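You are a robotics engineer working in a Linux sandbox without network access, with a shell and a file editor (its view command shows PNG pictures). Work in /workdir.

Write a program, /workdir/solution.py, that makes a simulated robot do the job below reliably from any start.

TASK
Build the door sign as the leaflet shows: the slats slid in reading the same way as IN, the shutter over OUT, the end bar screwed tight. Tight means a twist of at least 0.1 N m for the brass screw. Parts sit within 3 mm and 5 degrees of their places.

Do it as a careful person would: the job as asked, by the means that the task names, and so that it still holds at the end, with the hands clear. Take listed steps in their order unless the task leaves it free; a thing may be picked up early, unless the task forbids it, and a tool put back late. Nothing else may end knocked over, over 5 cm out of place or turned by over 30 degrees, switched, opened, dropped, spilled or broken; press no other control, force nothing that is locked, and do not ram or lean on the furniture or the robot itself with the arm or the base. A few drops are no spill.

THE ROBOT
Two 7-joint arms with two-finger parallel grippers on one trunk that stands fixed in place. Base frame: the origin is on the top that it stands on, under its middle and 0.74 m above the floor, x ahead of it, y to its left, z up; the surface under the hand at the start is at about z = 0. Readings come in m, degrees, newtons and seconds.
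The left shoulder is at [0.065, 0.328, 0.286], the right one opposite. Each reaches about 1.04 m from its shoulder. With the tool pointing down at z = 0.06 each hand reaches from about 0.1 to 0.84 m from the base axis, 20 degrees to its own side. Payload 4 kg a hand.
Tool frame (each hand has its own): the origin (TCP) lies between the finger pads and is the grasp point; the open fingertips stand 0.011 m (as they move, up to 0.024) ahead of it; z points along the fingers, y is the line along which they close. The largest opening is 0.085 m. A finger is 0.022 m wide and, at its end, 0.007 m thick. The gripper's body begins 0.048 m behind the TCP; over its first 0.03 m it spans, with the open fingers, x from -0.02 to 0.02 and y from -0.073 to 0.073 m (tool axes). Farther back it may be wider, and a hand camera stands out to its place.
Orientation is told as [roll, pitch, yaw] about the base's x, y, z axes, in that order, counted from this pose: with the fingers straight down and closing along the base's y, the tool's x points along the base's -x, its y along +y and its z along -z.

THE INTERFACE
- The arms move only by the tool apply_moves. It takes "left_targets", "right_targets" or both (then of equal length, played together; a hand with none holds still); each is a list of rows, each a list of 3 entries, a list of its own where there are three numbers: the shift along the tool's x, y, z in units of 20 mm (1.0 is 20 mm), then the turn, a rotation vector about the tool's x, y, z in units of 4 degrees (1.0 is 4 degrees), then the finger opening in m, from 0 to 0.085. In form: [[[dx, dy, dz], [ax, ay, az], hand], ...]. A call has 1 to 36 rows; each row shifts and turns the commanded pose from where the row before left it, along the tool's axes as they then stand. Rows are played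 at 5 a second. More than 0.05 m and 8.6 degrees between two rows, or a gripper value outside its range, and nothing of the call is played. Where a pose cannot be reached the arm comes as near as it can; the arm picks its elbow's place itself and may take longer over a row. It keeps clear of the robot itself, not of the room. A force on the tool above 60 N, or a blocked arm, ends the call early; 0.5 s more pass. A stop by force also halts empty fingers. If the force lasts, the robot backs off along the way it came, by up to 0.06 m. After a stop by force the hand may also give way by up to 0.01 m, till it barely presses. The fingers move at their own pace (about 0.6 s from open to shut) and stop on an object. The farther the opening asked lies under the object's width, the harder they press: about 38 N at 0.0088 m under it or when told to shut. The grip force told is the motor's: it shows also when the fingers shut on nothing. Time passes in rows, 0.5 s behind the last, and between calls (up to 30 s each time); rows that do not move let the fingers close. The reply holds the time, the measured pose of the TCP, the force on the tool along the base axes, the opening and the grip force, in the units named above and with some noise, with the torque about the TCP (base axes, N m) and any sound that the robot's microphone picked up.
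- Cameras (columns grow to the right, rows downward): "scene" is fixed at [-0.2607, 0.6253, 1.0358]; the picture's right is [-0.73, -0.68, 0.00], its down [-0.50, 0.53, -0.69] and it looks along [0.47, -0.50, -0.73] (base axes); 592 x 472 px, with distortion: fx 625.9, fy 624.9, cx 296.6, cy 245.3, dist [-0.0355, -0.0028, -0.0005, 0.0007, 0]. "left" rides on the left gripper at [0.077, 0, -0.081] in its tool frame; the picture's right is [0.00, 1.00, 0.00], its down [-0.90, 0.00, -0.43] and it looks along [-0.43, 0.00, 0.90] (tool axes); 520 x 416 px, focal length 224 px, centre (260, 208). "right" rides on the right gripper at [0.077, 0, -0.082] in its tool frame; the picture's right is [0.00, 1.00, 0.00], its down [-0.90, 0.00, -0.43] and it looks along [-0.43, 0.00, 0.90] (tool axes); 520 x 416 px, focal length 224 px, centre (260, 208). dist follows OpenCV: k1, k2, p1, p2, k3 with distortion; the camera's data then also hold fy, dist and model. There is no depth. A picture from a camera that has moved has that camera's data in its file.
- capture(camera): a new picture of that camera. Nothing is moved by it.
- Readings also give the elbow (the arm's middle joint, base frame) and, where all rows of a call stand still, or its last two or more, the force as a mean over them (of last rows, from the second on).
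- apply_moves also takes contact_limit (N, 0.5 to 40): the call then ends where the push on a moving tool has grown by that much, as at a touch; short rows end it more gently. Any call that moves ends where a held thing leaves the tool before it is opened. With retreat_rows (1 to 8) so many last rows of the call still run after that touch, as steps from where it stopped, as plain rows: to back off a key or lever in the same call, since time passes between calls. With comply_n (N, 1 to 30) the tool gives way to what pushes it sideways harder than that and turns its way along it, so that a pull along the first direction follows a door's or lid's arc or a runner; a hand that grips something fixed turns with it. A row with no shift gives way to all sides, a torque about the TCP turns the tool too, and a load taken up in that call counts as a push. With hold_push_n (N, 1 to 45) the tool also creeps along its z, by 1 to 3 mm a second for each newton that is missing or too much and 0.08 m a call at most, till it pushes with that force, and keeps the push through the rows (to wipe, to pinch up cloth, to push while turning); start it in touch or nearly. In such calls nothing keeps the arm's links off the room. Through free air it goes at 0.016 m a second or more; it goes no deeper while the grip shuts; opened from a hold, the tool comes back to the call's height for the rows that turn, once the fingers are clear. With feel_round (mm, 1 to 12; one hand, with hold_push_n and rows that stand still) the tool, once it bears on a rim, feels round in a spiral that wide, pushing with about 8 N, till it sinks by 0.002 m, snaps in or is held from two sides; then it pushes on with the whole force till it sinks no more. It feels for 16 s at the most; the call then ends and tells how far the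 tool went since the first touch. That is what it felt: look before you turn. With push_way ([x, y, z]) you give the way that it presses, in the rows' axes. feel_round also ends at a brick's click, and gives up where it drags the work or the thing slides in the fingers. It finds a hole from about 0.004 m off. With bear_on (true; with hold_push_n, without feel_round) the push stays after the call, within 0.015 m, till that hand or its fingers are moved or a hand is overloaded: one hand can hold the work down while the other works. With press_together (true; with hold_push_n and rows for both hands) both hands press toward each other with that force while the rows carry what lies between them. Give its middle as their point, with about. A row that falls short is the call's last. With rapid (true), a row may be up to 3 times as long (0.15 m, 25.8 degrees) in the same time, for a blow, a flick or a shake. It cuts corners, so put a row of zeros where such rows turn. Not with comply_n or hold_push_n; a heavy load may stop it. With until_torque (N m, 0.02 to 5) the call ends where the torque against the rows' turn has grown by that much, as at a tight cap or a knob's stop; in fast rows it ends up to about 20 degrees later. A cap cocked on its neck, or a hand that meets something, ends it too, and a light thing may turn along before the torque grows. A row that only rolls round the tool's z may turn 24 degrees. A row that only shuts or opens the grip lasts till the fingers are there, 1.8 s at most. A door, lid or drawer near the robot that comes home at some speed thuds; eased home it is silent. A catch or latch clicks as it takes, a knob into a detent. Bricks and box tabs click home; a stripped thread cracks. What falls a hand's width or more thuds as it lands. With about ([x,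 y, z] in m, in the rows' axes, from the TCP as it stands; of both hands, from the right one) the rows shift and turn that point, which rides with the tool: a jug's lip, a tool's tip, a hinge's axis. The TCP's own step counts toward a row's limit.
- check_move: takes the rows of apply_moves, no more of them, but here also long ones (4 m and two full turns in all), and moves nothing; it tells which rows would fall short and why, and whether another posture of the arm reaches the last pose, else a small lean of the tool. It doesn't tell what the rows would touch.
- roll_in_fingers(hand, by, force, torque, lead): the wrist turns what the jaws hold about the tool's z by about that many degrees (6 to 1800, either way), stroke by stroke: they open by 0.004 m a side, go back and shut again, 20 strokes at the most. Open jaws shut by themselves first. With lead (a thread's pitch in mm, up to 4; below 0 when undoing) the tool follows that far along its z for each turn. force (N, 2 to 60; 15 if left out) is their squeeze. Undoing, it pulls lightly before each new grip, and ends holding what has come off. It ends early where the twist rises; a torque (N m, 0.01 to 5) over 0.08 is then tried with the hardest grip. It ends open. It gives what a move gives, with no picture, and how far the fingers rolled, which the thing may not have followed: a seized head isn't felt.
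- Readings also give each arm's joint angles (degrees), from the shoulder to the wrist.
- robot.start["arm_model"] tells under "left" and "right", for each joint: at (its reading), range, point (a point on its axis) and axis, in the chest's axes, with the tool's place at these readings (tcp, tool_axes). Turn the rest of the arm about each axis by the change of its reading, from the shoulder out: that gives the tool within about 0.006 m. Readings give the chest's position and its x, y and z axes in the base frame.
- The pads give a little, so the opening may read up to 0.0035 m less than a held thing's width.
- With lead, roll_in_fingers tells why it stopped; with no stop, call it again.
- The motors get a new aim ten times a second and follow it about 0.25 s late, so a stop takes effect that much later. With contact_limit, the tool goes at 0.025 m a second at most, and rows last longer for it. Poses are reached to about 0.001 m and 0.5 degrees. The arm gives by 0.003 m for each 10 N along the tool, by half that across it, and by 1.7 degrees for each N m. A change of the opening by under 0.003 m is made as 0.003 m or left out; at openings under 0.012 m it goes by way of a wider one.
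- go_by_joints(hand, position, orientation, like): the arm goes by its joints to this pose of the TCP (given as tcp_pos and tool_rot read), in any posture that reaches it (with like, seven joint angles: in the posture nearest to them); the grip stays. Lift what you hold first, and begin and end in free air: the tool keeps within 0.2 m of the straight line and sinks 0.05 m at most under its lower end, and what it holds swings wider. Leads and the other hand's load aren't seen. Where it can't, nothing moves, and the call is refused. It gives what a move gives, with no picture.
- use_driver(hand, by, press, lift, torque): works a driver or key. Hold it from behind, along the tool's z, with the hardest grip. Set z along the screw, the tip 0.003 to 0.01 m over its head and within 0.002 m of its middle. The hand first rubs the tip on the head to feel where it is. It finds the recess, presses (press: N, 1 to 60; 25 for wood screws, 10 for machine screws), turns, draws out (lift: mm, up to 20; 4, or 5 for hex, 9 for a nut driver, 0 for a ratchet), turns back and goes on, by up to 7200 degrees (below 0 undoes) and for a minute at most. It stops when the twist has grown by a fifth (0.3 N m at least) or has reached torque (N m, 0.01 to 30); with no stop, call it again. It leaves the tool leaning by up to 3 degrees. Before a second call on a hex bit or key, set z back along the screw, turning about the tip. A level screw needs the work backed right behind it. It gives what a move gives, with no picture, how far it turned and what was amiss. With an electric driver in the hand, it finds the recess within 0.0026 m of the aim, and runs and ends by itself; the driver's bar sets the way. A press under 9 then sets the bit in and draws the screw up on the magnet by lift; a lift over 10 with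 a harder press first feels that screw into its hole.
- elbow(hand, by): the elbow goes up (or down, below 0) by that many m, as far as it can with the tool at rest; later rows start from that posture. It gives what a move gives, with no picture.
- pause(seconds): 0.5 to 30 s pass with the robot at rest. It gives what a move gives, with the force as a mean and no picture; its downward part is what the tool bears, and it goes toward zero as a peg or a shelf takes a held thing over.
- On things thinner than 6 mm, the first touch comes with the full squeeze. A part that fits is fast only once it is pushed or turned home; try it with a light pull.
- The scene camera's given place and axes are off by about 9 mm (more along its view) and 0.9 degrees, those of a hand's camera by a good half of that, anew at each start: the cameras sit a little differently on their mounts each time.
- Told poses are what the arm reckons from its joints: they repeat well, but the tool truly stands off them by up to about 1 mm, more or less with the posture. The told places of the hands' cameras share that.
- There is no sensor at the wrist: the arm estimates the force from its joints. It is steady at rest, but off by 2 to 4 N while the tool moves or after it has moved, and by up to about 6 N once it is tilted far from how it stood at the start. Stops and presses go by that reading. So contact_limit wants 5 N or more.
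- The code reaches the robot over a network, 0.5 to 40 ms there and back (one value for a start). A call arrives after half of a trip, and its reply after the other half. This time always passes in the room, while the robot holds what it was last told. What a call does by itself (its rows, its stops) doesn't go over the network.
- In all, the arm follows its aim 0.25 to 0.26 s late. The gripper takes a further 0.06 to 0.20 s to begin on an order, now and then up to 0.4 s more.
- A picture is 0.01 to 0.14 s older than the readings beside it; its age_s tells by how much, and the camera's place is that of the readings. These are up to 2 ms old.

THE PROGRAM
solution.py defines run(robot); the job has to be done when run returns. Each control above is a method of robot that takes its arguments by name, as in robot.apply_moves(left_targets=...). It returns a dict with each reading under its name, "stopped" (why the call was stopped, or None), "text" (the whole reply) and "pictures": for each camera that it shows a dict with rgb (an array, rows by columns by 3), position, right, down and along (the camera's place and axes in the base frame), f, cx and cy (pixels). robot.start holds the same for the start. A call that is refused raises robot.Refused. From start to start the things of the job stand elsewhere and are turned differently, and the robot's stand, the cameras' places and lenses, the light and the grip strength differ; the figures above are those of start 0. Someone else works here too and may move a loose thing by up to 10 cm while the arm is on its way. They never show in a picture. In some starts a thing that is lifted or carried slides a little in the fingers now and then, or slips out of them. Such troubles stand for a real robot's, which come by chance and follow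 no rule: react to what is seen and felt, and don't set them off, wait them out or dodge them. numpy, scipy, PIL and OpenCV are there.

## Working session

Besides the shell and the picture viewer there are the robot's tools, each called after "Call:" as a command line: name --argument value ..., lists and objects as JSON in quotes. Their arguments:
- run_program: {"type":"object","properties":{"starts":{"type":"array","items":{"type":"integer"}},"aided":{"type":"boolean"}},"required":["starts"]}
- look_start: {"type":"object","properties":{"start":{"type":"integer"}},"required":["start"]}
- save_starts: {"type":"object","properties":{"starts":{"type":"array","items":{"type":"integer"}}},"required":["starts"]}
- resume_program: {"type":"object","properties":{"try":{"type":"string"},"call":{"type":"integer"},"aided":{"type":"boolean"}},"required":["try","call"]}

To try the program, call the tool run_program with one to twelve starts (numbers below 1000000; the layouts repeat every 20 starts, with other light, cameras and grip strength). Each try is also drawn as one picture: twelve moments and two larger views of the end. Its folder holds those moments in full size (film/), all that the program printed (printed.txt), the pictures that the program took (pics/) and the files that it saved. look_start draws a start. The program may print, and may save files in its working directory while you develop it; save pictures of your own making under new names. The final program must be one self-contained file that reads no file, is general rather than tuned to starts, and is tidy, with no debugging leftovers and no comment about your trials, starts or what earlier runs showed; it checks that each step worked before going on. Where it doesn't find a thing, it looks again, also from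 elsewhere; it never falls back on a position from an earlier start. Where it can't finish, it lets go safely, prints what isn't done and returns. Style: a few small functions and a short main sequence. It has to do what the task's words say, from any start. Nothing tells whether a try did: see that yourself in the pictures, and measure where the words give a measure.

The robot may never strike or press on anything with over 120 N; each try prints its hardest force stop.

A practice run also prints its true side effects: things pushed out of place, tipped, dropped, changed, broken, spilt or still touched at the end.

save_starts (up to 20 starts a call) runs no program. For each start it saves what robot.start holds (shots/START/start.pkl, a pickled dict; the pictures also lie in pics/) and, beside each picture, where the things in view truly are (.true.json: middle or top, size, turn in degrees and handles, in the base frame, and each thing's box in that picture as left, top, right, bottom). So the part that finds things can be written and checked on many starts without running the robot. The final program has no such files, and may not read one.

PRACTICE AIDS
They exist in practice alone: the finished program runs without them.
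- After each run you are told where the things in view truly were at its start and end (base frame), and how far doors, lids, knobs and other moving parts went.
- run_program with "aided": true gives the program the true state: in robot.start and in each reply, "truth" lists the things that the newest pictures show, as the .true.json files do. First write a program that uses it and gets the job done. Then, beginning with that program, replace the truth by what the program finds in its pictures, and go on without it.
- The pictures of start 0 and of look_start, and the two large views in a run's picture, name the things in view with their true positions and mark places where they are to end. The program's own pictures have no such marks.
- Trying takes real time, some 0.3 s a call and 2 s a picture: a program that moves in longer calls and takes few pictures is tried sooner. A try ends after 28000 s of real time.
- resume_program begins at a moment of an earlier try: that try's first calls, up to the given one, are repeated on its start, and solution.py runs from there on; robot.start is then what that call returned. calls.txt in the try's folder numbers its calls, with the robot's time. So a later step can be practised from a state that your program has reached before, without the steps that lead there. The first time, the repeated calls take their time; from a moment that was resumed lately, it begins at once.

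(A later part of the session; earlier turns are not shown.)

```bash
cd /workdir; cat dev/p4_hands.py
```

```text
class Hands:
    """Finding, picking up, carrying and putting down the things of the job."""

    SURVEY = 0.33

    def __init__(self, robot):
        self.robot, self.things = robot, things()
        self.board = self.things[0]
        self.arms = [Arm(robot, "left"), Arm(robot, "right")]
        self.bench = None

    def look(self, arm):
        return View(arm, self.robot.capture(camera=arm.side)["pictures"][arm.side])

    def reach(self, arm, goal, opening=0.085):
        """Takes the empty hand to the goal, the other arm out of the way."""
        for other in self.arms:
            if other is not arm:
                other.park()
        arm.unpark(goal)
        arm.rise(0.1 if arm.adrift else min(goal[2, 3], 0.1))
        arm.anchor()
        arm.opening = opening
        return arm.travel(goal, self.bench.route(arm, goal)[0]) if self.bench else arm.travel(goal)

    def easiest(self, poses, thing=None):
        """The arm and the tool pose that are least awkward, and how awkward they are."""
        options = [(arm, pose, self.bench.effort(arm, pose, thing or self.board)) for arm in self.arms for pose in poses]
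        return min(options, key=lambda option: option[2] + 1.2 * option[0].parked)

    def plausible(self, thing, pose, level):
        """Whether a thing can be there: away from the leaflet's drawings and, if raised, resting on something."""
        rim = moved(pose, thing.rim()[None])
        if self.bench is None or thing is self.board:
            return True
        return self.bench.headroom(rim).min() > 0 and (not level or (pose[2, 3] > 0.003 and self.bench.room(rim, thing).min() < 0.005))

    def locate(self, views, thing, centre, radius, least=0.3, fallen=False):
        """Updates the thing's pose from the pictures; tells whether it was there. A fallen one may rest in any way."""
        others = [other for other in self.things if other is not thing and other.pose is not None]
        fits = [(least, None, thing.posture)]
        for posture, level in product(thing.postures, (0.0, FACE)) if fallen else [(thing.posture, 0.0)]:
            thing.assume(posture)
            taken = [moved(other.pose, other.solids[1] if level and other is self.board else other.box(0.004))
                     for other in others if not (level and thing.text)]
            for score, rough in search(views, thing, centre, radius, level, taken)[:3]:
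                for guess in rough @ np.array([frame(), *thing.doubts]):
                    if score > least and self.plausible(thing, guess, 0.0):
                        pose, share = fit(views, thing, guess, level > 0)
                        fits.append((score * share * self.plausible(thing, pose, level), pose, posture))
        _, pose, posture = max(fits, key=lambda option: option[0])
        thing.assume(posture)
        if pose is not None:
            turn = 0 if thing.pose is None else wrap(heading(thing.pose) - heading(pose))
            thing.pose = pose @ frame(yaw=round(turn / thing.symmetry) * thing.symmetry)
        return pose is not None

    def confirm(self, view, thing):
        """Refines the thing's pose where it still lies about as expected."""
        pose, share = fit([view], thing, thing.pose)
        if share > thing.least:
            thing.pose = pose
        return share > thing.least

    def look_round(self, arm, radius, azimuth, height):
        views = []
        for twist in (0, 60, 120):
            pose = arm.at(radius, azimuth, height, twist * arm.sign)
            if self.bench is None or self.bench.effort(arm, pose, self.board) < 2 and self.reach(arm, pose):
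                arm.travel(pose)
                views.append(self.look(arm))
        return views

    def survey(self):
        """Finds the board and the parts, and maps the bench."""
        for arm in self.arms:
            arm.untangle()
        views = [view for arm in self.arms for view in self.look_round(arm, *arm.polar(arm.aim)[:2], self.SURVEY)]
        spare = [(arm, azimuth * arm.sign) for azimuth in (-55, -10) for arm in self.arms]
        while not self.locate(views, self.board, np.array([0.3, 0.0]), 0.85, 0.15):
            if not spare:
                raise Unfinished("the board is not to be found")
            arm, azimuth = spare.pop(0)
            self.reach(arm, arm.at(0.3, azimuth, self.SURVEY, 0))
            views += self.look_round(arm, 0.3, azimuth, self.SURVEY)
        self.bench = Bench(views, self.things, self.arms)
        for arm in self.arms:
            arm.park()
        self.arms = [arm for arm in self.arms if arm.polar(self.board.pose)[0] < 0.85]
        views = [view for view in views if view.arm in self.arms] + [view for arm in self.arms for view in self.calibrate(arm)]
        for thing in self.things[1:]:
            if not self.locate(views, thing, self.board.pose[:2, 3], 0.55, 0.1):
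                self.find(thing)
        self.bench = Bench(views, self.things, self.arms)

    def calibrate(self, arm):
        """Learns how the camera sits on the hand from views of the board."""
        for _ in range(3):
            radius, azimuth = arm.polar(self.board.pose)[:2]
            radius, views = np.clip(radius, 0.28, 0.64), []
            for aside, height, twist in ((0.13, 0.22, 0), (0.03, 0.1, 120), (0, 0.08, 0), (-0.03, 0.1, -120), (-0.13, 0.22, 0)):
                poses = [arm.at(radius, azimuth + np.degrees(aside / radius) * arm.sign, height, t) for t in range(-120, 121, 20)]
                self.reach(arm, min(poses, key=lambda pose: self.bench.effort(arm, pose, self.board) + abs(arm.polar(pose)[3] - twist) / 100))
                views.append(self.look(arm))
            guesses = [self.board.pose for view in views if self.locate([view], self.board, self.board.pose[:2, 3], 0.15, 0.05)]
            if len(guesses) == len(views):
                pose, share = refine(views, self.board, guesses[2], guesses=guesses)
                if share > 0.65:
                    self.board.pose = pose
                    return views
                arm.mount = np.zeros(6)
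        raise Unfinished("the " + arm.side + " camera does not agree with the board")

    def find(self, thing):
        """Searches the bench from several places, beginning where the thing was last."""
        last = (self.board if thing.pose is None else thing).pose[:2, 3]
        spots = sorted((last + (x, y) for x in np.arange(-0.4, 0.5, 0.1) for y in np.arange(-0.4, 0.5, 0.1)), key=lambda s: np.linalg.norm(s - last))
        seen = []
        for spot in spots:
            if any(np.linalg.norm(spot - other) < 0.03 + 0.5 * np.linalg.norm(spot - last) for other in seen):
                continue
            arm, pose, effort = self.easiest([frame(*spot, 0.2, yaw) @ pointing() for yaw in range(0, 360, 45)], thing)
            views = self.look_round(arm, *arm.polar(pose)[:3]) if effort < 2 else []
            if views:
                seen.append(spot)
                if thing is not self.board:
                    self.follow(views)
                if self.locate(views, thing, spot, 0.25, 0.22, thing is not self.board):
                    return
        raise Unfinished("the " + thing.name + " is not to be found")

    def approach(self, arm, thing, grip):
        """Looks at the thing from above the grip; False if it is not where it was, with its pose brought up to date."""
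        expected = thing.pose
        if self.reach(arm, frame(z=0.085) @ expected @ grip, 0.06):
            view = self.look(arm)
            if (thing.raised or self.locate([view], thing, expected[:2, 3], 0.13)) and self.confirm(view, thing):
                return alike(thing.pose, expected)
        self.find(thing)
        return False

    def pick(self, arm, thing, grip):
        if self.approach(arm, thing, grip) and not self.close_on(arm, thing, grip):
            arm.rise(0.1)
            hemmed_in = thing is not self.board and not thing.raised and self.bench.effort(arm, thing.pose @ grip, thing) > 1
            self.shove(thing) if hemmed_in else self.find(thing)
        return arm.load is thing

    def close_on(self, arm, thing, grip):
        arm.opening = thing.width + 0.014
        arm.slide(frame(z=0.028) @ thing.pose @ grip)
        if not (self.confirm(self.look(arm), thing) and (arm.slide(thing.pose @ grip, 0.005, contact_limit=8) or thing.raised)):
            return False
        if arm.stopped:
            arm.slide(frame(z=0.001) @ arm.aim)
        arm.grip(0.0)
        if abs(arm.width - thing.width + 0.0005) > (0.008 if thing.raised else 0.0025):
            arm.grip(thing.width + 0.014)
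            return False
        arm.reference, thing.pose = self.look(arm), arm.squared(thing.pose, grip)
        self.confirm(arm.reference, thing)
        arm.load, arm.held = thing, np.linalg.inv(arm.pose) @ arm.squared(thing.pose, grip)
        thing.home = thing.pose if thing.home is None else thing.home
        return True

    def shove(self, thing):
        """Pushes a thing that is hemmed in along its length, towards where it is easier to take."""
        options = []
        for (x, yaw), y in product([(thing.low[0] - 0.015, 0), (thing.high[0] + 0.015, 180)], (0, 0.004, -0.004)):
            start = thing.pose @ frame(x, y, 0.033 + fingertip(0), yaw)
            arm, above, effort = self.easiest([start @ pointing(), start @ frame(yaw=180) @ pointing()], thing)
            effort += 300 * max(0.0, 0.012 - self.bench.room(start[None, None, :3, 3], thing).min())
            effort += min(pushes / 2 + self.bench.effort(arm, frame(*start[:3, 0] * 0.045 * pushes) @ thing.pose @ grip, thing)
                          for pushes in (1, 2, 3, 4) for grip in thing.spare_grips)
            options.append((effort, arm, above, frame(*start[:3, 0] * 0.045)))
        effort, arm, above, push = min(options, key=lambda option: option[0])
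        if effort > 10 or not self.reach(arm, above, 0.0):
            raise Unfinished("there is no good hold on the " + thing.name)
        arm.slide(frame(z=-0.03) @ above, 0.004, contact_limit=6)
        arm.slide(push @ arm.aim, 0.005, contact_limit=10)
        self.find(thing)

    def carry(self, arm, goal):
        """Takes the load gently to where the tool is over its goal; False if it was dropped or did not get there."""
        radius, *rest = arm.polar(goal)
        over, thing = arm.at(np.clip(radius, 0.25, 0.71), *rest), arm.load
        bow, high = self.bench.route(arm, arm.lifted(over, 0.03))
        height = max(0.038 if high else 0.026, arm.lowest(arm.aim), 0.01 + thing.raised * moved(thing.pose, thing.corners)[:, 2].max())
        if arm.slide(arm.lifted(arm.aim, height), 0.008):
            arm.play([arm.lifted(pose, height) for pose in [*arm.sweep(over, 0.025, bow), over]])
        return not self.dropped(arm) and np.linalg.norm((arm.pose - over)[:2]) < 0.1 and np.linalg.norm((arm.pose - over)[:2, 3]) < 0.03

    def dropped(self, arm):
        thing = arm.load
        if arm.width > thing.width - 0.003 and "left the tool" not in str(arm.stopped):
            return False
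        thing.pose = frame(*arm.pose[:2, 3], 0, heading(thing.pose))
        arm.rise(0.1)
        arm.load = None
        self.find(thing)
        return True

    def steady(self, arm, view):
        """Whether the load sits in the fingers as it did when it was gripped."""
        if arm.load.name == "screwdriver":
            return True
        if arm.load.name == "screw":
            return abs(screw_length(view) - screw_length(arm.reference)) < 0.0019
        shifted = [abs(shift) > 0.9 for shift, match in creep(arm.reference, view, arm.load, arm.held) if match > 0.8]
        return sum(shifted) < min(2, len(shifted))

    def lay(self, arm, spot):
        """Carries the load to a spot on the bench and sets it down."""
        goal = arm.tool_for(spot)
        if self.carry(arm, goal):
            if arm.slide(frame(z=0.022) @ goal, 0.02):
                arm.slide(frame(z=0.0003) @ goal, 0.005, contact_limit=6)
            if not self.dropped(arm):
                arm.load.pose = spot
                arm.release()
                arm.rise(arm.aim[2, 3] + 0.07)

    def put_aside(self, arm, wanted=None):
        """Lays down what the hand still holds on the free spot nearest to it, or to the one wanted."""
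        thing = arm.load
        if thing:
            thing.pose = footprint(arm.pose @ arm.held if wanted is None else wanted)
            spots = [wanted] * (wanted is not None) + self.bench.spots(thing)[:800]
            self.lay(arm, min(spots, key=lambda spot: max(self.bench.effort(arm, arm.tool_for(spot), thing), 0.5)))
        if arm.load:
            raise Unfinished("the " + thing.name + " cannot be laid down")

    def plan(self, thing, pose, ends):
        """The least awkward way to take the thing from the pose to one of the ends: effort, arm, grip, goal."""
        takes = {arm: [(self.bench.effort(arm, pose @ grip, thing), arm.polar(pose @ grip)[3], grip) for grip in thing.grips] for arm in self.arms}
        options = [(take + effort + abs(twist - last_twist) / 1000 + 0.2 * arm.parked, arm, grip, goal)
                   for effort, arm, last_twist, goal in ends for take, twist, grip in takes[arm]]
        return min(options, key=lambda option: option[0])

    def shift(self, thing, spots, onward=lambda spot: 0.0):
        """The least awkward way to lay the thing on one of the spots and to go on from there: effort, arm, grip, spot."""
        takes = [(self.bench.effort(arm, thing.pose @ grip, thing) + 0.2 * arm.parked + 5 * abs(grip[0, 3]), arm, grip)
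                 for arm in self.arms for grip in thing.spare_grips]
        best = (np.inf, None, None, None)
        for spot in spots:
            rest = onward(spot)
            for take, arm, grip in takes:
                if take + rest < best[0] - 0.3:
                    effort = take + rest + self.bench.effort(arm, spot @ grip, thing)
                    best = (effort, arm, grip, spot) if effort < best[0] - 0.3 else best
            if best[0] < 0.7 + min(take[0] for take in takes):
                break
        return best

    def take(self, thing, ways):
        """Picks the thing up so that the tool can go one of the ways, or else lays it where that is easier.

        Returns the arm, where the tool starts on that way, and where the thing then is.
        """
        ends = [(max(self.bench.effort(arm, pose, thing) for pose in way), arm, arm.polar(way[0])[3], way[0]) for arm in self.arms for way in ways]
        least = {arm: min(end[0] for end in ends if end[1] is arm) for arm in self.arms}
        ends = [end for end in ends if end[0] <= least[end[1]] + 0.5]
        effort, arm, grip, goal = self.plan(thing, thing.pose, ends)
        effort = np.inf if thing.raised else effort
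        detour = self.shift(thing, self.bench.spots(thing)[:800], lambda spot: self.plan(thing, spot, ends)[0]) if effort > 2 else (np.inf,)
        if min(effort, detour[0]) > 6:
            self.shove(thing)
        elif detour[0] + 1 < effort:
            _, arm, grip, spot = detour
            if self.pick(arm, thing, grip):
                self.lay(arm, spot)
                self.put_aside(arm)
        else:
            self.pick(arm, thing, grip)
        return arm, goal, goal @ np.linalg.inv(grip)

    def turn_over(self, slat):
        """Swings a slat that lies on its face over its end, and lets it sink onto its back."""
        over = frame(slat.low[0], 0, 0.002) @ pitch(120) @ frame(slat.low[0], 0, -slat.top) @ slat.grips[0]
        arm, goal, _ = self.take(slat, [[spot @ over] for spot in self.bench.spots(slat)[:150]])
        if arm.load and self.carry(arm, goal):
            arm.slide(goal, 0.005, contact_limit=10)
            arm.release()
            slat.pose = goal @ np.linalg.inv(over)
            self.find(slat)
        self.put_aside(arm)

    def fetch(self, thing, ways, hole_level=None):
        """Brings the thing near the start of one of the tool's ways, given in the board's frame; returns the arm and the thing's place."""
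        for _ in range(24):
            if thing.face_down:
                self.turn_over(thing)
                continue
            arm, goal, place = self.take(thing, self.board.pose @ np.array(ways))
            place = np.linalg.inv(self.board.pose) @ place
            if arm.load and self.carry(arm, self.hover(goal, thing)):
                view = self.look(arm)
                if not self.sight(view, hole_level):
                    self.locate([view], self.board, self.board.pose[:2, 3], 0.13, 0.15)
                    self.put_aside(arm)
                    self.inspect(HOLE, 0)
                    self.clear_lane()
                elif self.steady(arm, view):
                    return arm, place
            self.put_aside(arm)
        raise Unfinished("the " + thing.name + " could not be brought to the board")

    def hover(self, goal, thing):
        """A tool pose short of the goal from which the camera sees the board past the load."""
        pose = frame(*self.board.pose[:2, 0] * 0.02) @ goal
        return footprint(pose) @ frame(-0.02) @ pointing() if thing.name == "screw" else pose

    def sight(self, view, hole_level):
        """Whether the board is about where it was; its pose is refined by its outline and, at a given level, its hole."""
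        before, there = self.board.pose, self.confirm(view, self.board)
        for pose in (self.board.pose, before) if hole_level else ():
            hole = dark_spot(view, pose @ frame(HOLE, 0, hole_level))
            if hole is not None and (there or refine([view], self.board, before)[1] > 0.3):
                self.board.pose = hole @ frame(-HOLE, 0, -hole_level)
                return True
        return there

    def inspect(self, x, y):
        """Looks straight down on a point of the board and brings the board's pose up to date."""
        for _ in range(3):
            before = self.board.pose
            arm, pose, _ = self.easiest([before @ frame(x, y, 0.125, yaw) @ frame(-0.077) @ pointing() for yaw in (180, 135, 225, 90, 270, 45, 315, 0)])
            self.reach(arm, pose)
            view = self.look(arm)
            if not self.follow([view]):
                self.find(self.board)
            if np.linalg.norm(moved(before, [x, y, 0]) - moved(self.board.pose, [x, y, 0])) < 0.02:
                return view
        raise Unfinished("the board keeps moving")

    def follow(self, views):
        """Follows the board where it has been pushed along or turned a little."""
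        starts = [frame(shift) for shift in (0, -0.008, -0.016, -0.024, -0.032)] + [frame(HOLE, yaw=turn) @ frame(-HOLE) for turn in (-6, -12, -18)]
        pose, share = max((refine(views, self.board, self.board.pose @ start) for start in starts), key=lambda fit: fit[1])
        if share > 0.55:
            self.board.pose = pose
        return share > 0.55

    def feel(self, highest):
        """The height of what lies at the board's hole, felt with the shut fingers."""
        arm, pose, _ = self.easiest([self.board.pose @ frame(HOLE, 0, fingertip(0), yaw) @ pointing() for yaw in (90, -90)])
        self.reach(arm, frame(z=0.05) @ pose, 0.0)
        arm.slide(frame(z=highest + 0.003) @ pose, 0.015)
        arm.slide(frame(z=BAR_TOP - 0.004) @ pose, 0.002, contact_limit=6)
        height = arm.pose[2, 3] - fingertip(0)
        arm.rise(0.07)
        return height

    def clear_lane(self):
        """Drags the board by its inner rails where there is no room or reach to slide the slats in."""
        board = self.board
        for _ in range(0 if any(thing.fitted for thing in self.things) else 6):
            moves, costs = self.bench.board_moves(self.arms)
            if any(cost < costs[0] + 0.06 and abs(move).max() < 1e-6 for move, cost in zip(moves, costs)):
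                return
            for move in moves[:100]:
                path = [board.pose @ frame(*move * share) for share in np.linspace(0, 1, int(max(np.hypot(*move[:2]) / 0.01, abs(move[3]) / 3)) + 2)]
                options = [(max(self.bench.effort(arm, pose @ grip, board) for pose in path) + 5 * abs(grip[0, 3]), arm, grip)
                           for arm in self.arms for grip in board.grips]
                effort, arm, grip = min(options, key=lambda option: option[0])
                if effort < 2:
                    break
            else:
                return
            if self.pick(arm, board, grip):
                arm.play([arm.tool_for(pose) for pose in path[1:] + path[-1:]])
                board.pose = footprint(arm.pose @ arm.held)
                arm.release()
                self.inspect(0, 0)
                if np.linalg.norm((board.pose - path[-1])[:2, 3]) < 0.008:
                    return

    def withdraw(self):
        """Lays down whatever is held and takes the arms clear of the work."""
        for arm in self.arms:
            try:
                self.put_aside(arm)
                arm.park()
            except (Unfinished, self.robot.Refused) as reason:
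                print(f"The {arm.side} arm stays where it is: {reason}.")
```

```bash
cd /workdir; cat dev/p5_job.py
```

```text
def nose_depth(board, slat, pose, track):
    """How far the slat's nose lies under the rails of the track; below 0 if it does not."""
    local = np.linalg.inv(board.pose) @ pose
    x, y, z = min(moved(local, [[slat.low[0], 0, 0], [slat.high[0], 0, 0]]), key=lambda end: end[0])
    return MOUTH - x if abs(y - track) < 0.004 and abs(z - FACE) < 0.005 and abs(local[1, 0]) < 0.1 else -1.0


def start_in_track(hands, slat, track, lift):
    """Sets the slat's nose squarely under the rails and lets go, or else lays the slat aside again."""
    half, board = slat.high[0], hands.board
    depth = min(0.03, half / 2)
    arm, place = hands.fetch(slat, [[frame(MOUTH + 0.006 + half, track, FACE + lift) @ slat.grips[0]]])
    mouth = arm.tool_for(board.pose @ place)
    if arm.slide(frame(z=0.005) @ mouth, 0.01):
        arm.slide(mouth, 0.002)
    nose = [-half * place[0, 0], 0, 0]
    sag = moved(board.pose @ place, nose) - moved(arm.pose @ arm.held, nose)
    if arm.stopped or sag[2] < -0.0016:
        return hands.put_aside(arm)
    inward = 0.006 + depth
    for _ in range(3):
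        arm.slide(frame(*sag) @ arm.tool_for(board.pose @ frame(-inward) @ place), 0.004)
        if hands.dropped(arm):
            return
        view, pose = hands.look(arm), arm.pose @ arm.held
        if not (hands.follow([view]) and hands.steady(arm, view) and nose_depth(board, slat, pose, track) > 0.009):
            arm.slide(frame(z=-0.001) @ arm.aim)
            arm.slide(frame(*board.pose[:2, 0] * (depth + 0.015)) @ arm.aim, 0.004)
            if not hands.follow([hands.look(arm)]) or nose_depth(board, slat, arm.pose @ arm.held, track) < 0.003:
                hands.put_aside(arm)
                hands.inspect(HOLE, 0)
                return
            break
        if abs(pose[:2, 0] @ board.pose[:2, 1]) < 0.025:
            break
        inward = 0.008 + nose_depth(board, slat, pose, track)
    slat.pose = arm.pose @ arm.held
    arm.release()
    arm.rise(0.06)


def push_home(hands, slat, track, gap):
    """Pushes the slat with the shut fingers over the gap to the closed end, until the bare track begins where it should."""
    home, board = CLOSED_END + 2 * slat.high[0], hands.board
    for _ in range(3):
        arm, start, _ = hands.easiest([board.pose @ frame(home + gap + 0.019, track, FACE + 0.0035 + fingertip(0), yaw) @ pointing() for yaw in (180, 0)])
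        hands.reach(arm, frame(z=0.03) @ start, 0.0)
        if arm.slide(start, 0.005, contact_limit=8):
            arm.slide(frame(*board.pose[:2, 0] * -(gap + 0.0105)) @ start, 0.007)
            arm.slide(frame(*board.pose[:2, 0] * 0.005) @ arm.aim)
        view, xs = hands.inspect(home, track), np.arange(home - 0.008, home + 0.008, 0.0005)
        plane = board.pose @ frame(0, track, FACE + 0.007)
        bare = sum(chart([view], colour, plane, xs, np.arange(-0.007, 0.0071, 0.001)).mean(0) for colour in ("wood", "green"))
        if -0.003 < xs[(bare > 0.5).argmax()] - home < 0.0036:
            return
    raise Unfinished("the " + slat.name + " does not go home")


def slide_in(hands, slat, track):
    for lift in (0.0005, 0.0005, 0.001, 0.0, 0.001, 0.0005):
        start_in_track(hands, slat, track, lift)
        depth = nose_depth(hands.board, slat, slat.pose, track)
        if depth > 0.003:
            slat.fitted, slat.pose = True, None
            return push_home(hands, slat, track, MOUTH - depth - CLOSED_END)
    raise Unfinished("the " + slat.name + " does not enter its track")


def lift_out(hands, bar):
    """Takes a bar that is askew in its pocket by its end, one finger down in the shutter's track, and lays it aside."""
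    hands.inspect(HOLE, 0)
    bar.pose = hands.board.pose @ frame(HOLE, 0, POCKET_FLOOR, 90)
    arm, pose, _ = hands.easiest([hands.board.pose @ frame(HOLE, -TRACK, FACE + 0.001 + fingertip(0.02), yaw) @ pointing() for yaw in (90, -90)])
    hands.reach(arm, frame(z=0.04) @ pose, 0.04)
    if not arm.slide(pose, 0.004, contact_limit=8):
        arm.slide(frame(z=0.002) @ arm.aim)
    arm.grip(0.0)
    arm.load, arm.held = bar, np.linalg.inv(arm.pose) @ bar.pose
    hands.put_aside(arm)


def roll_over(hands, arm, bar):
    """Sets the bar down tilted past its edge, so that it comes to lie on its next side."""
    def tools(spot):
        return arm.tool_for(spot), arm.tool_for(spot @ frame(yaw=90) @ pitch(51) @ frame(-bar.width / 2, yaw=-90))

    bar.pose = footprint(arm.pose @ arm.held)
    spot = min(hands.bench.spots(bar)[:300], key=lambda spot: max(0.5, *(hands.bench.effort(arm, tool, bar) for tool in tools(spot))))
    upright, tilted = tools(spot)
    if hands.carry(arm, upright):
        arm.slide(frame(z=0.008) @ tilted, 0.02)
        arm.slide(frame(z=-0.002) @ tilted, 0.001, contact_limit=5)
        arm.grip(bar.width + 0.004)
        arm.load, bar.pose = None, spot
        arm.slide(arm.aim @ frame(z=-0.04), 0.005)
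        arm.slide(frame(z=0.08) @ upright)
        hands.find(bar)
    hands.put_aside(arm)


def set_bar(hands, bar):
    for _ in range(8):
        arm, place = hands.fetch(bar, [[frame(HOLE, 0, FACE - 0.0003, 90) @ grip] for grip in bar.grips], POCKET_FLOOR)
        if dark_spot(arm.reference, arm.reference.tool @ arm.held @ frame(z=bar.top)) is None:
            roll_over(hands, arm, bar)
            continue
        goal = arm.tool_for(hands.board.pose @ place)
        arm.slide(frame(z=0.014) @ goal, 0.01)
        error = (goal - frame(z=-0.014) @ arm.pose)[:3, 3]
        arm.slide(frame(*error[:2] * 0.7) @ goal, 0.002, contact_limit=6)
        if hands.dropped(arm):
            continue
        if np.linalg.norm((arm.pose - goal)[:2, 3]) > 0.0015 or arm.pose[2, 3] > goal[2, 3] + 0.003:
            hands.put_aside(arm)
            continue
        arm.release()
        if abs(hands.feel(0.04) - BAR_TOP) < 0.0015:
            bar.fitted, bar.pose = True, None
            return
        lift_out(hands, bar)
    raise Unfinished("the end bar is not in its pocket")


def stand_screw(hands, screw):
    """Drops the screw into the bar's hole, feeling for it before letting go."""
    offsets = [(0, 0), (2, 0), (-2, 0), (0, 2), (0, -2), (2, 2), (-2, -2), (2, -2), (-2, 2), (4, 0), (-4, 0)]
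    for _ in range(5):
        arm, place = hands.fetch(screw, [[frame(HOLE, 0, BAR_TOP, yaw) @ SCREW_STANDING @ SCREW_GRIP] for yaw in range(90, 271, 30)], BAR_TOP)
        rim = arm.tool_for(hands.board.pose @ place)
        arm.travel(frame(z=0.012) @ rim)
        for offset in offsets:
            aim = frame(*moved(frame(yaw=heading(rim)), [*offset, 0]) / 1000) @ rim
            arm.slide(frame(z=0.003) @ aim, 0.004)
            arm.slide(frame(z=-0.0085) @ aim, 0.002, contact_limit=6)
            entered = arm.pose[2, 3] < rim[2, 3] - 0.005
            if entered or arm.width < screw.width - 0.003:
                break
            arm.slide(frame(z=0.004) @ arm.aim)
        if entered or arm.width < screw.width - 0.003:
            arm.release()
            arm.rise(0.1)
            hands.inspect(HOLE, 0)
            if 0.029 < hands.feel(0.04) < 0.037:
                screw.fitted, screw.pose = True, None
                return
            screw.pose = hands.board.pose @ frame(HOLE)
            hands.find(screw)
        else:
            hands.put_aside(arm)
    raise Unfinished("the screw is not in its hole")


def straddle(hands):
    """Sets the open fingers on the bar on both sides of the screw's head, clear of the slat's end; returns the arm."""
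    for _ in range(3):
        arm, pose, _ = hands.easiest([hands.board.pose @ frame(HOLE + 0.006, 0, BAR_TOP + fingertip(0.02), yaw) @ pointing() for yaw in (0, 180)])
        hands.reach(arm, frame(z=0.03) @ pose, 0.02)
        if arm.slide(frame(z=0.004) @ pose, 0.005, contact_limit=8):
            arm.slide(frame(z=-0.003) @ pose, 0.001, contact_limit=5)
        if abs(arm.pose[2, 3] - pose[2, 3]) < 0.0015:
            return arm
        hands.inspect(HOLE, 0)
    raise Unfinished("the fingers do not get to the screw's head")


def roll_down(hands):
    """Rolls the screw between the fingertips, which pass just above the slats, until it resists or sinks out of their reach."""
    arm, stalls = straddle(hands), 0
    start = arm.at(*arm.polar(hands.board.pose @ frame(HOLE))[:2], arm.pose[2, 3] + 0.0021, 90)
    arm.slide(frame(z=0.004) @ arm.aim)
    for _ in range(20):
        arm.travel(frame(z=0.001) @ start)
        arm.slide(start)
        arm.note(hands.robot.roll_in_fingers(hand=arm.side, by=180, force=15, torque=0.08))
        arm.aim, arm.adrift = arm.pose, True
        stalls += arm.reply["fingers rolled"] < 30
        if stalls == 2:
            break
    hands.inspect(HOLE, 0)


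def gauge_tip(hands, arm, place):
    """Touches the bench with the screwdriver and looks at its tip, to learn how it sits in the fingers."""
    touch = arm.tool_for(hands.board.pose @ place)
    arm.slide(frame(z=0.012) @ touch, 0.01)
    missed = arm.slide(frame(z=-0.008) @ touch, 0.002, contact_limit=8)
    bottom = arm.pose[2, 3]
    arm.slide(frame(z=0.01) @ arm.aim, 0.005)
    if hands.dropped(arm) or missed:
        return False
    tip = (arm.pose @ arm.held @ DRIVER_LYING)[:3, 3]
    bit = dark_spot(hands.look(arm), frame(*tip[:2], arm.pose[2, 3] - bottom, heading(arm.pose)) @ frame(-0.003), 0.003)
    if bit is not None:
        arm.held = np.linalg.inv(arm.pose) @ frame(*moved(bit, [0.003, 0, 0]) - tip) @ arm.pose @ arm.held
    return bit is not None


def stroke(hands, arm, axis):
    """Gives the screw a quarter turn; True once it is so tight that it takes the board along, which needs 0.2 N m."""
    def tool(height, turn):
        return arm.tool_for(axis @ frame(0, 0, height, turn) @ DRIVER_STANDING)

    before, tight = heading(hands.board.pose), False
    arm.slide(tool(0.037, SWING), 0.005)
    arm.slide(tool(0.024, SWING), 0.001, contact_limit=8)
    height = max((arm.pose @ arm.held @ DRIVER_LYING)[2, 3] - 0.0028, 0.0245)
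    for turn in range(SWING - 8, -SWING - 1, -8):
        arm.play([tool(height, turn + 4), tool(height, turn)])
        if arm.stopped or not hands.follow([hands.look(arm)]):
            break
        tight = wrap(before - heading(hands.board.pose)) > 6 or arm.reply[arm.side + "_moment"][2] > 0.55
        if tight:
            break
    arm.play([tool(height + 0.001, turn + 3), tool(height + 0.003, turn + 5)])
    arm.slide(tool(0.042, turn + 5), 0.003)
    return tight


def drive(hands, arm):
    """Works the screwdriver, looking at the screw's head before each stroke; tells whether the screw got tight."""
    axis = frame(*moved(hands.board.pose, [HOLE, 0, 0]), heading(arm.aim))
    arm.slide(arm.lifted(arm.aim, 0.042), 0.01)
    for _ in range(8):
        turns = np.linspace(wrap(heading(arm.aim) - heading(axis)), SWING, 16)
        arm.play([arm.tool_for(axis @ frame(0, 0, 0.042, turn) @ frame(0, 0.015) @ DRIVER_STANDING) for turn in turns])
        if hands.dropped(arm):
            break
        view = hands.look(arm)
        head = dark_spot(view, axis @ frame(z=0.028), 0.0052, "cold light")
        if head is None or not hands.follow([view]):
            break
        axis = head @ frame(z=-0.028)
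        if stroke(hands, arm, axis):
            return True
    return False


def tighten(hands, driver):
    ways = [[frame(0.14, 0.02, 0, yaw), *(frame(HOLE, 0, 0.03, yaw + turn) for turn in range(-SWING, SWING + 1, 16))] for yaw in range(0, 360, 15)]
    for _ in range(5):
        arm, place = hands.fetch(driver, np.array(ways) @ DRIVER_STANDING @ DRIVER_GRIP)
        tight = gauge_tip(hands, arm, place) and drive(hands, arm)
        if arm.load and not hands.dropped(arm):
            hands.put_aside(arm, driver.home)
        hands.inspect(HOLE, 0)
        if tight and abs(hands.feel(0.037) - 0.03) < 0.0015:
            return
    raise Unfinished("the screw does not get tight")


def put_back(hands, thing):
    for _ in range(8):
        effort, arm, grip, home = hands.shift(thing, [thing.home])
        if effort > 6:
            break
        if alike(thing.pose, home):
            if hands.approach(arm, thing, grip):
                return
        elif hands.pick(arm, thing, grip):
            hands.lay(arm, home)
            hands.put_aside(arm)
    raise Unfinished("the " + thing.name + " is not back in its place")


def run(robot):
    hands = Hands(robot)
    _, name, hours, shutter, bar, screw, driver = hands.things
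    steps = [("find the parts", hands.survey),
             ("make room at the board's mouth", hands.clear_lane),
             ("slide in the name slat", lambda: slide_in(hands, name, TRACK)),
             ("slide in the hours slat", lambda: slide_in(hands, hours, 0.0)),
             ("slide the shutter over OUT", lambda: slide_in(hands, shutter, -TRACK)),
             ("set the end bar", lambda: set_bar(hands, bar)),
             ("put in the screw", lambda: stand_screw(hands, screw)),
             ("run the screw down", lambda: roll_down(hands)),
             ("tighten the screw", lambda: tighten(hands, driver)),
             ("make sure that the shutter still covers OUT", lambda: push_home(hands, shutter, -TRACK, 0.012)),
             ("put the screwdriver back", lambda: put_back(hands, driver))]
    try:
        while steps:
            steps[0][1]()
            steps.pop(0)
    except (Unfinished, robot.Refused) as reason:
        print(f"Stopped: {reason}. Not done:", ", ".join(what for what, _ in steps))
    hands.withdraw()
```

```bash
cd /workdir; cat dev/p2_see.py
```

```text
def block(x0, x1, half, z0, z1, cut=0.0):
    """Corners of a block that is symmetric about y = 0, its upright edges cut off by `cut`."""
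    plan = [(x0, half - cut), (x0 + cut, half), (x1 - cut, half), (x1, half - cut)]
    return np.array([(x, side * y, z) for x, y in plan for side in (1, -1) for z in (z0, z1)]) / 1000


def rod(x0, x1, radius):
    """Points round both ends of a cylinder along x."""
    turn = np.radians(np.arange(0, 360, 30))
    return np.array([(x, radius * np.cos(a), radius * np.sin(a)) for x in (x0, x1) for a in turn]) / 1000


# The ink of the slats' words, in cells of 2 x 3 mm.
FAMILY_DOCTOR = ("48754146203640155246355203762440146553034453025443356654353431575630",
                 "49733257512673367157256100496510057159483039486001117713840274683970",
                 "49853556732457456157256101179200057149483029585001007712840274697930",
                 "59613512654424246256256344268300157464145355136444127720353441683683")
MORNINGS_ONLY = ("26720352133331253321441132532530321332412434100343411530333521276254",
                 "16972793471175282471476241841684326710216842004920681685334911049671",
                 "14597483560066295840424851841417926702742479105920592418934910107921",
                 "15354373153352272362420441742511622643735445111543632411634733516931")
# From the screw's own frame (origin in the head, x towards the tip) to where it lies or stands on the bench.
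SCREW_LYING, SCREW_STANDING = frame(z=0.0052) @ pitch(8), frame(z=0.024) @ pitch(90)
SCREW_GRIP = np.linalg.inv(SCREW_LYING) @ frame(z=0.001) @ pointing(50) @ frame(0.011, 0, -fingertip(0.0104))
# Likewise for the screwdriver, whose own frame is in its tip.
DRIVER_LYING = frame(0.1025, 0, 0.0055) @ pitch(3.3)
DRIVER_STANDING = pitch(90) @ np.linalg.inv(DRIVER_LYING)
DRIVER_GRIP = DRIVER_LYING @ frame(-0.17) @ pointing(58) @ frame(z=-0.014)

# One way for a thing to rest: its convex solids, its width between the fingers, the height of its top face,
# the turn after which it looks the same, the grips for fitting it and those that will do for shifting it.
Posture = namedtuple("Posture", "solids width top symmetry grips spare_grips")


class Thing:
    """A part of the job: how it looks, how a rough match may be mistaken, how it is held, and what is known of its pose."""

    def __init__(self, name, colour, least, *postures, marks=(), text=None, doubts=()):
        self.name, self.colour, self.least, self.marks, self.text, self.doubts = name, colour, least, marks, text, doubts
        self.postures, self.pose, self.home, self.fitted = postures, None, None, False
        self.assume(postures[0])

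    def assume(self, posture):
        self.solids, self.width, self.top, self.symmetry, self.grips, self.spare_grips = self.posture = posture
        self.face_down = self.text is not None and posture is not self.postures[0]
        self.corners = np.vstack(self.solids)
        self.low, self.high = self.corners.min(0), self.corners.max(0)

    @property
    def raised(self):
        """Whether it lies on something other than the bench."""
        return self.pose[2, 3] > 0.001

    def box(self, margin=0.0):
        low, high = self.low * 1000 - margin * 1000, self.high * 1000 + margin * 1000
        return block(low[0], high[0], high[1], 0, self.high[2] * 1000)

    def rim(self):
        """Points round its plan, about 2 cm apart."""
        xs, ys = (np.linspace(self.low[i], self.high[i], int((self.high[i] - self.low[i]) / 0.02) + 2) for i in (0, 1))
        return np.array([(x, y, 0) for x in xs for y in ys if x in xs[[0, -1]] or y in ys[[0, -1]]])

    def distance(self, points):
        local = moved(np.linalg.inv(self.pose), points)[..., :2]
        return np.linalg.norm(local - np.clip(local, self.low[:2], self.high[:2]), axis=-1)


def from_above(width, tips, reach=0.0):
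    """Upright grips with the fingertips at a height: at the middle, and up to `reach` from it."""
    shifts = (0, 0.5, -0.5, 1, -1) if reach else (0,)
    return [frame(shift * reach, 0, tips + fingertip(width), yaw) @ pointing() for shift in shifts for yaw in (180, 0)]


def slats():
    slat, shutter = ([block(-half, half, 15.4, 0, 3, 3), block(-half, half, 12.5, 3, 11, 2)] for half in (79.3, 39.5))
    face_up = Posture(slat, 0.025, 0.011, 360, from_above(0.025, 0.0042)[:1], from_above(0.025, 0.0042, 0.055))
    by_an_end = [frame(yaw=yaw) @ frame(-0.05, 0, 0.0108) @ pointing(60) @ frame(z=-fingertip(0.031)) for yaw in (0, 180)]
    face_down = Posture([solid * [1, 1, -1] + [0, 0, 0.011] for solid in slat], 0.031, 0.011, 180, by_an_end, from_above(0.031, 0.0042, 0.055))
    shutter = Posture(shutter + [block(-5, 5, 10.5, 11, 21)], 0.025, 0.011, 180, from_above(0.025, 0.0042), from_above(0.025, 0.0042, 0.027))
    return [Thing("name slat", "blue", 0.66, face_up, face_down, text=FAMILY_DOCTOR),
            Thing("hours slat", "yellow", 0.66, face_up, face_down, text=MORNINGS_ONLY),
            Thing("shutter", "grey", 0.4, shutter)]


def screw_and_driver():
    screw = [rod(-1.5, 2, 5), rod(2, 23, 2.5), rod(23, 24, 1.8)]
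    askew = [frame(yaw=yaw) @ grip for yaw in (0, 20, -20) for grip in from_above(0.0104, 0.002)]
    lying = Posture([moved(SCREW_LYING, solid) for solid in screw], 0.0104, 0.004, 360, [SCREW_LYING @ SCREW_GRIP], askew)
    round_head = [frame(yaw=yaw) @ SCREW_STANDING @ SCREW_GRIP for yaw in range(0, 360, 30)]
    standing = Posture([moved(SCREW_STANDING, solid) for solid in screw], 0.0104, 0.025, 1, round_head, round_head)
    handle = np.vstack([rod(-204, -203, 7), rod(-196, -157, 16), rod(-128, -127, 13)])
    driver = [moved(DRIVER_LYING, solid) for solid in (handle, rod(-127, -106, 13), rod(-106, -2, 2.7))]
    across = [frame(x, 0, 0.0145, yaw) @ pointing(lean) @ frame(z=-0.013) for x in (-0.045, -0.06) for yaw in (0, 180) for lean in (0, 20, -20)]
    marks = [("red", block(-98, -85, 11, 0, 0)), ("red", block(-22, -6, 10, 0, 0)), ("solid", block(5, 95, 1.5, 0, 0))]
    return [Thing("screw", "brass", 0.4, lying, standing, doubts=[frame(0.022, yaw=180)]),
            Thing("screwdriver", "solid", 0.3, Posture(driver, 0.0328, 0.017, 360, [DRIVER_GRIP], across), marks=marks)]


def things():
    board = [block(-115, 115, 62, 0, 16), block(-105.3, 60, 58.9, 16, 21.8), block(-105.3, -99.3, 59, 16, 23.6)]
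    board = Posture(board, 0.0463, FACE, 360, from_above(0.0463, 0.0172, 0.044), [])
    marks = [("wood", block(82, 112, 58, 0, 0)), ("green", block(-15, 55, 9, 0, 0) - [0, TRACK, 0])]
    bar = Posture([block(-55.8, 55.8, 8.5, 0, 16)], 0.017, 0.016, 180, from_above(0.017, 0.012), from_above(0.017, 0.009, 0.04))
    return [Thing("board", "solid", 0.55, board, marks=marks, doubts=[frame(0.018), frame(-0.018)]),
            *slats(), Thing("end bar", "grey", 0.4, bar), *screw_and_driver()]


def ramp(value, zero, one):
    return np.clip((value - zero) / (one - zero), 0, 1)


def fill(image, points, value=1):
    cv2.fillConvexPoly(image, cv2.convexHull(np.round(np.clip(points, -9999, 9999) * 8).astype(np.int32)), value, shift=3)


def sample(image, pixels):
    pixels = pixels.astype(np.float32)
    return cv2.remap(image, pixels[..., 0], pixels[..., 1], cv2.INTER_LINEAR)


def tints(rgb):
    """How warm, how verdant and how light colours are."""
    red, green, blue = np.moveaxis(np.log(rgb + 8), -1, 0)
    return np.array([red - blue, green - (red + blue) / 2, (red + green + blue) / 3])


def plain(warm, verdant, light):
    return ramp(np.hypot(warm, 2 * verdant), 0.22, 0.13)


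def foreign(warm, verdant, light):
    """Neither the plain bench nor a stain on it."""
    stain = ramp(warm, 0.75, 0.65) * ramp(abs(verdant - 0.075 * warm), 0.035, 0.02) * ramp(abs(light), 0.4, 0.3) * (warm > 0)
    return (1 - plain(warm, verdant, light)) * (1 - stain)


COLOURS = {
    "plain": plain,
    "solid": foreign,
    "bench": lambda w, v, light: 1 - foreign(w, v, light),
    "light": lambda w, v, light: light,
    "cold light": lambda w, v, light: light - w / 2 - v / 3,
    "blue": lambda w, v, light: ramp(w, -0.12, -0.25),
    "yellow": lambda w, v, light: ramp(w, 0.7, 1.0) * ramp(v, 0.12, 0.22),
    "brass": lambda w, v, light: ramp(w, 0.25, 0.5) * ramp(v, -0.12, -0.04) * np.maximum(ramp(w / 2 - light, 0.25, 0.45), ramp(w, 0.7, 0.9)),
    "wood": lambda w, v, light: ramp(w, 0.5, 0.7) * ramp(abs(v + 0.04), 0.15, 0.08),
    "red": lambda w, v, light: ramp(v, -0.12, -0.25) * ramp(w, 0.6, 0.9),
    "green": lambda w, v, light: ramp(v, 0.15, 0.3) * ramp(w, 0.7, 0.5),
    "grey": lambda w, v, light: ramp(w, 0.13, 0.22) * ramp(w, 0.55, 0.45) * ramp(abs(v + 0.01), 0.08, 0.05) * ramp(light, -0.45, -0.25),
}


class View:
    """A picture of a hand camera, with its geometry and its colours."""

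    def __init__(self, arm, picture):
        self.arm, self.tool = arm, arm.pose
        self.axes = np.array([picture["right"], picture["down"], picture["along"]])
        self.focal, self.centre = picture["f"], np.array([picture["cx"], picture["cy"]]) - 0.5
        self.picture, self.clear = picture["rgb"], np.ones(picture["rgb"].shape[:2], np.float32)
        half, tip = arm.width / 2, fingertip(arm.width)
        knuckle = tip / 2 - 0.042
        pad = [(x, half + y, tip + z) for x in (-0.013, 0.014) for y, z in ((-0.003, 0.002), (0.011, 0.002), (0.018, -0.054), (-0.003, -0.054))]
        link = [(x, y, z) for x in (-0.02, 0.021) for y, z in ((half - 0.003, knuckle), (half + 0.029, knuckle), (half / 2 + 0.051, -0.055), (0.012, -0.05))]
        for solid in (pad, link, block(-20, 21, 73, -78, -50)):
            for side in (1, -1):
                fill(self.clear, self.project(moved(self.tool, np.array(solid) * [1, side, 1])), 0)
        if arm.load:
            fill(self.clear, self.project(moved(self.tool @ arm.held, arm.load.corners)), 0)
        tint = tints(self.rgb)
        bench = (abs(tint[0] + 0.3) < 0.15) & (abs(tint[1] - 0.02) < 0.05) & (self.clear > 0)
        self.usual = np.median(tint[:, bench], axis=1) if bench.sum() > 500 else np.float32([-0.3, 0.02, 4.7])

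    @property
    def rgb(self):
        return cv2.GaussianBlur(self.picture.astype(np.float32), (0, 0), 0.7)

    def colour(self, name, rgb=None):
        """How much of a colour each pixel of the picture, or each one given, has, judged against the bench's usual tint."""
        return COLOURS[name](*(tint - usual for tint, usual in zip(tints(self.rgb if rgb is None else rgb), self.usual)))

    def camera(self, mount=None):
        """The camera's place and axes, corrected for how it really sits on its mount."""
        mount = self.arm.mount if mount is None else mount
        return self.tool[:3, 3] + (self.arm.lever + mount[:3]) @ self.axes, Rotation.from_rotvec(mount[3:]).as_matrix() @ self.axes

    def project(self, points, mount=None):
        origin, axes = self.camera(mount)
        local = (points - origin) @ axes.T
        return local[..., :2] / np.maximum(local[..., 2:], 0.005) * self.focal + self.centre


def chart(views, colour, pose, xs, ys):
    """A colour's plan on the grid xs, ys in the plane of the pose; near views count most, unseen is 0."""
    grid = moved(pose, np.stack([*np.meshgrid(xs, ys), np.zeros((len(ys), len(xs)))], -1))
    total, weights = 0.0, 1e-6
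    for view in views:
        pixels = view.project(grid)
        weight = sample(view.clear, pixels) / ((grid - view.camera()[0]) ** 2).sum(-1) ** 2
        total, weights = total + weight * sample(view.colour(colour), pixels), weights + weight
    return (total / weights).astype(np.float32)


def search(views, thing, centre, radius, level=0.0, taken=()):
    """The best matches of the thing's plan view within the radius and off the places taken, as (score, pose)."""
    step = np.clip(radius / 120, 0.0008, 0.002) * (2 if thing.marks else 1)
    size = int((np.hypot(*np.maximum(thing.high, -thing.low)[:2]) + 0.014) / step)
    ticks = np.arange(-int(radius / step) - size, int(radius / step) + size + 1) * step
    parts = [(thing.colour, thing.solids)] + [(colour, [mark]) for colour, mark in thing.marks]
    bench, *layers = [chart(views, colour, frame(*centre, level + thing.top), ticks, ticks) for colour, _ in [("bench", 0)] + parts]
    if thing.text:
        layers[0] = cv2.morphologyEx(layers[0], cv2.MORPH_CLOSE, np.ones((int(0.008 / step) * 2 + 1,) * 2))
    around = np.minimum(1 - layers[0], 1 if level else bench)
    for corners in taken:
        for layer, value in ((layers[0], 0), (around, 0.8)):
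            fill(layer, (corners[:, :2] - centre - ticks[0]) / step, value)
    best, yaws, found = -1.0, 0, []
    for yaw in range(0, 360, 6):
        masks = np.zeros((len(parts), 2 * size + 1, 2 * size + 1), np.float32)
        for mask, (_, solids) in zip(masks, parts):
            for points in solids:
                fill(mask, moved(frame(yaw=yaw), points)[:, :2] / step + size)
        gap = cv2.distanceTransform((1 - masks[0]).astype(np.uint8), cv2.DIST_L2, 3) * step
        ring = ((gap > 0.004) & (gap < 0.013)).astype(np.float32)
        apart, *inside = [cv2.matchTemplate(layer, mask / mask.sum(), cv2.TM_CCORR) for layer, mask in zip([around] + layers, [ring, *masks])]
        score = np.mean(inside, 0) * apart**2
        best, yaws = np.maximum(best, score), np.where(score > best, yaw, yaws)
    for _ in range(4):
        row, column = np.unravel_index(best.argmax(), best.shape)
        found.append((best[row, column], frame(*(centre + ticks[[column + size, row + size]]), level, yaws[row, column])))
        cv2.circle(best, (int(column), int(row)), int(0.03 / step), -1, -1)
    return found


def read(views, slat, pose):
    """The pose, turned round and shifted so that the slat's words match best, and how well they match."""
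    letters, fits = cv2.resize(np.float32([list(row) for row in ("0" * 68, *slat.text, "0" * 68)]), (272, 36)), []
    for turned in (pose, pose @ frame(yaw=180)):
        ink = chart(views, "light", turned @ frame(z=slat.top), np.arange(-147.5, 148) / 2000, np.arange(25.5, -26, -1) / 2000)
        ink = (cv2.GaussianBlur(ink, (0, 0), 1.5) - cv2.blur(ink, (41, 105))) * (1 if slat.colour == "blue" else -1)
        _, match, _, (column, row) = cv2.minMaxLoc(cv2.matchTemplate(ink, letters, cv2.TM_CCOEFF_NORMED))
        fits.append((turned @ frame((column - 12) / 2000, (8 - row) / 2000) if match > slat.least else turned, match))
    return max(fits, key=lambda fit: fit[1])


def dark_spot(view, pose, radius=0.0033, shade="light"):
    """The pose shifted to the middle of the round spot near its origin, or None."""
    ticks, turns = np.arange(-0.0051, 0.0052, 0.00015), np.arange(24) * np.pi / 12
    middles = np.array([(x, y, 0) for x in ticks for y in ticks])
    inside, outside = (sample(view.colour(shade), view.project(moved(pose, middles[:, None] + ring * np.c_[np.cos(turns), np.sin(turns), 0 * turns])))
                       for ring in (0.7 * radius, 1.3 * radius))
    contrast = np.sort(outside - inside, axis=1)[:, :16].mean(1)
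    return pose @ frame(*middles[contrast > 0.8 * contrast.max()].mean(0)) if contrast.max() > 0.2 else None


def outline(view, solids, pose):
    """Points on the silhouette of the solids, and its outward normals in the picture."""
    points, normals, cover = [], [], np.zeros_like(view.clear)
    for solid in solids:
        flat = view.project(moved(pose, solid))
        fill(cover, flat)
        hull = cv2.convexHull(flat.astype(np.float32), returnPoints=False)[:, 0]
        for i, j in zip(hull, np.roll(hull, -1)):
            along = flat[j] - flat[i]
            count = min(int(np.linalg.norm(along) / 2), 60)
            points += [solid[i] + (solid[j] - solid[i]) * (k + 0.5) / count for k in range(count)]
            normals += [np.array([along[1], -along[0]]) / np.linalg.norm(along)] * count
    points, normals = np.array(points), np.array(normals)
    free = sample(cover, (view.project(moved(pose, points)) + 2.5 * normals)[None])[0] < 0.5
    return points[free], normals[free]


def edges(view, thing, pose, span):
    """Where, within `span` pixels of the silhouette, the background's hue gives way to another."""
    points, normals = outline(view, thing.solids, pose)
    pixels = view.project(moved(pose, points))
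    steps = np.arange(-span - 2, span + 2.1, 0.25)
    probes = pixels[:, None] + steps[:, None] * normals[:, None]
    strip = sample(view.rgb, probes) + 8
    behind = strip[:, -6:].mean(1, keepdims=True)
    unlike = np.linalg.norm(np.cross(strip, behind), axis=2) / np.linalg.norm(behind, axis=2) / np.sqrt(np.linalg.norm(strip, axis=2))
    fall = unlike[:, :-8] - unlike[:, 8:]
    peak = (fall * np.linalg.norm(strip[:, :-8] - strip[:, 8:], axis=2) if span < 3 else fall).argmax(1)
    found = (fall.max(1) > 0.25) & (peak > 0) & (peak < fall.shape[1] - 1)
    if thing.marks:
        found &= view.colour("wood", strip[:, -1] - 8) < 0.5
    visible = sample(view.clear, probes).min(1) > 0.9
    return points[visible], normals[visible], np.where(found, (pixels * normals).sum(1) + steps[4:-4][peak], np.nan)[visible]


def refine(views, thing, pose, raised=False, guesses=None):
    """Fits the pose to the silhouettes and tells what share of them agrees; the board's ends must agree by themselves.

    A raised thing's height and slope are fitted too. Given a guess for each view, so is the camera's mount.
    """
    arm = views[0].arm
    scale = np.array([0.01, 0.01, 0.01 * raised, 10, 5 * raised, 1] + [0.005] * 3 + [0.01] * 3)[:12 if guesses else 6]
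    for span in (10, 6, 3, 2) if thing.marks or raised else (6, 3, 2):
        found = [edges(view, thing, guesses[i] if guesses and span == 10 else pose, span) for i, view in enumerate(views)]

        def changed(change):
            return pose @ frame(*change[:4]) @ pitch(change[4]), arm.mount + change[6:] if guesses else None

        def gaps(change):
            trial, mount = changed(change)
            return np.concatenate([(view.project(moved(trial, points), mount) * normals).sum(1) + 0.6 * np.tanh(change[5]) - seen
                                   for view, (points, normals, seen) in zip(views, found)])

        change = scale * least_squares(lambda x: np.append(np.nan_to_num(gaps(x * scale)), 0.3 * x), np.zeros(len(scale)),
                                       loss="cauchy", f_scale=span / 5, max_nfev=15).x
        agrees, (pose, mount) = abs(gaps(change)) < 1, changed(change)
        if guesses:
            arm.mount = mount
    ends = agrees[np.concatenate([abs(points[:, 0]) > 0.114 for points, *_ in found])]
    return pose, min(agrees.sum() / max(len(agrees), 20), ends.mean() + 0.1 if len(ends) > 10 else 1)


def fit(views, thing, pose, raised=False):
    """The thing's pose by its silhouette, its words and its hole, and how well the pictures bear that out."""
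    pose, share = refine(views, thing, pose, raised)
    if thing.text:
        worded, match = read(views, thing, pose)
        return (pose, 1.2 * share * (match < 0.6)) if thing.face_down else (worded, max(share, match))
    hole = dark_spot(views[0], pose @ frame(z=thing.top)) if thing.name == "end bar" and len(views) == 1 else None
    return pose if hole is None else pose @ frame(pose[:3, 0] @ (hole - pose)[:3, 3]), share


def creep(before, after, thing, held):
    """By how many pixels the held thing's ends and middle have shifted between two pictures."""
    shifts = []
    for x in np.linspace(thing.low[0], thing.high[0], 5):
        strips = []
        for view, reach in ((before, 10), (after, 18)):
            spot = before.project(moved(before.tool @ held, [[x, -thing.width / 3, thing.top], [x, thing.width / 3, thing.top]]))
            pixels = np.linspace(*spot, 12)[None] + np.arange(-reach, reach, 0.25)[:, None, None] * [0, 1]
            strip = sample(np.log(view.rgb + 8), pixels)
            strips.append(np.sqrt(np.linalg.norm(strip[4:] - strip[:-4], axis=2) + 0.02))
        match = cv2.matchTemplate(strips[1], strips[0], cv2.TM_CCOEFF_NORMED)[:, 0]
        shifts.append((match.argmax() / 4 - 8, match.max()))
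    return np.array(shifts)


def screw_length(view):
    """How far along its axis the gripped screw seems to reach."""
    xs = np.arange(0.01, 0.034, 0.0002)
    shank = moved(view.tool @ np.linalg.inv(SCREW_GRIP), [[(x, y, 0) for x in xs] for y in (-0.001, 0, 0.001)])
    return xs[sample(view.colour("yellow"), view.project(shank)).mean(0) > 0.5].max(initial=0)
```

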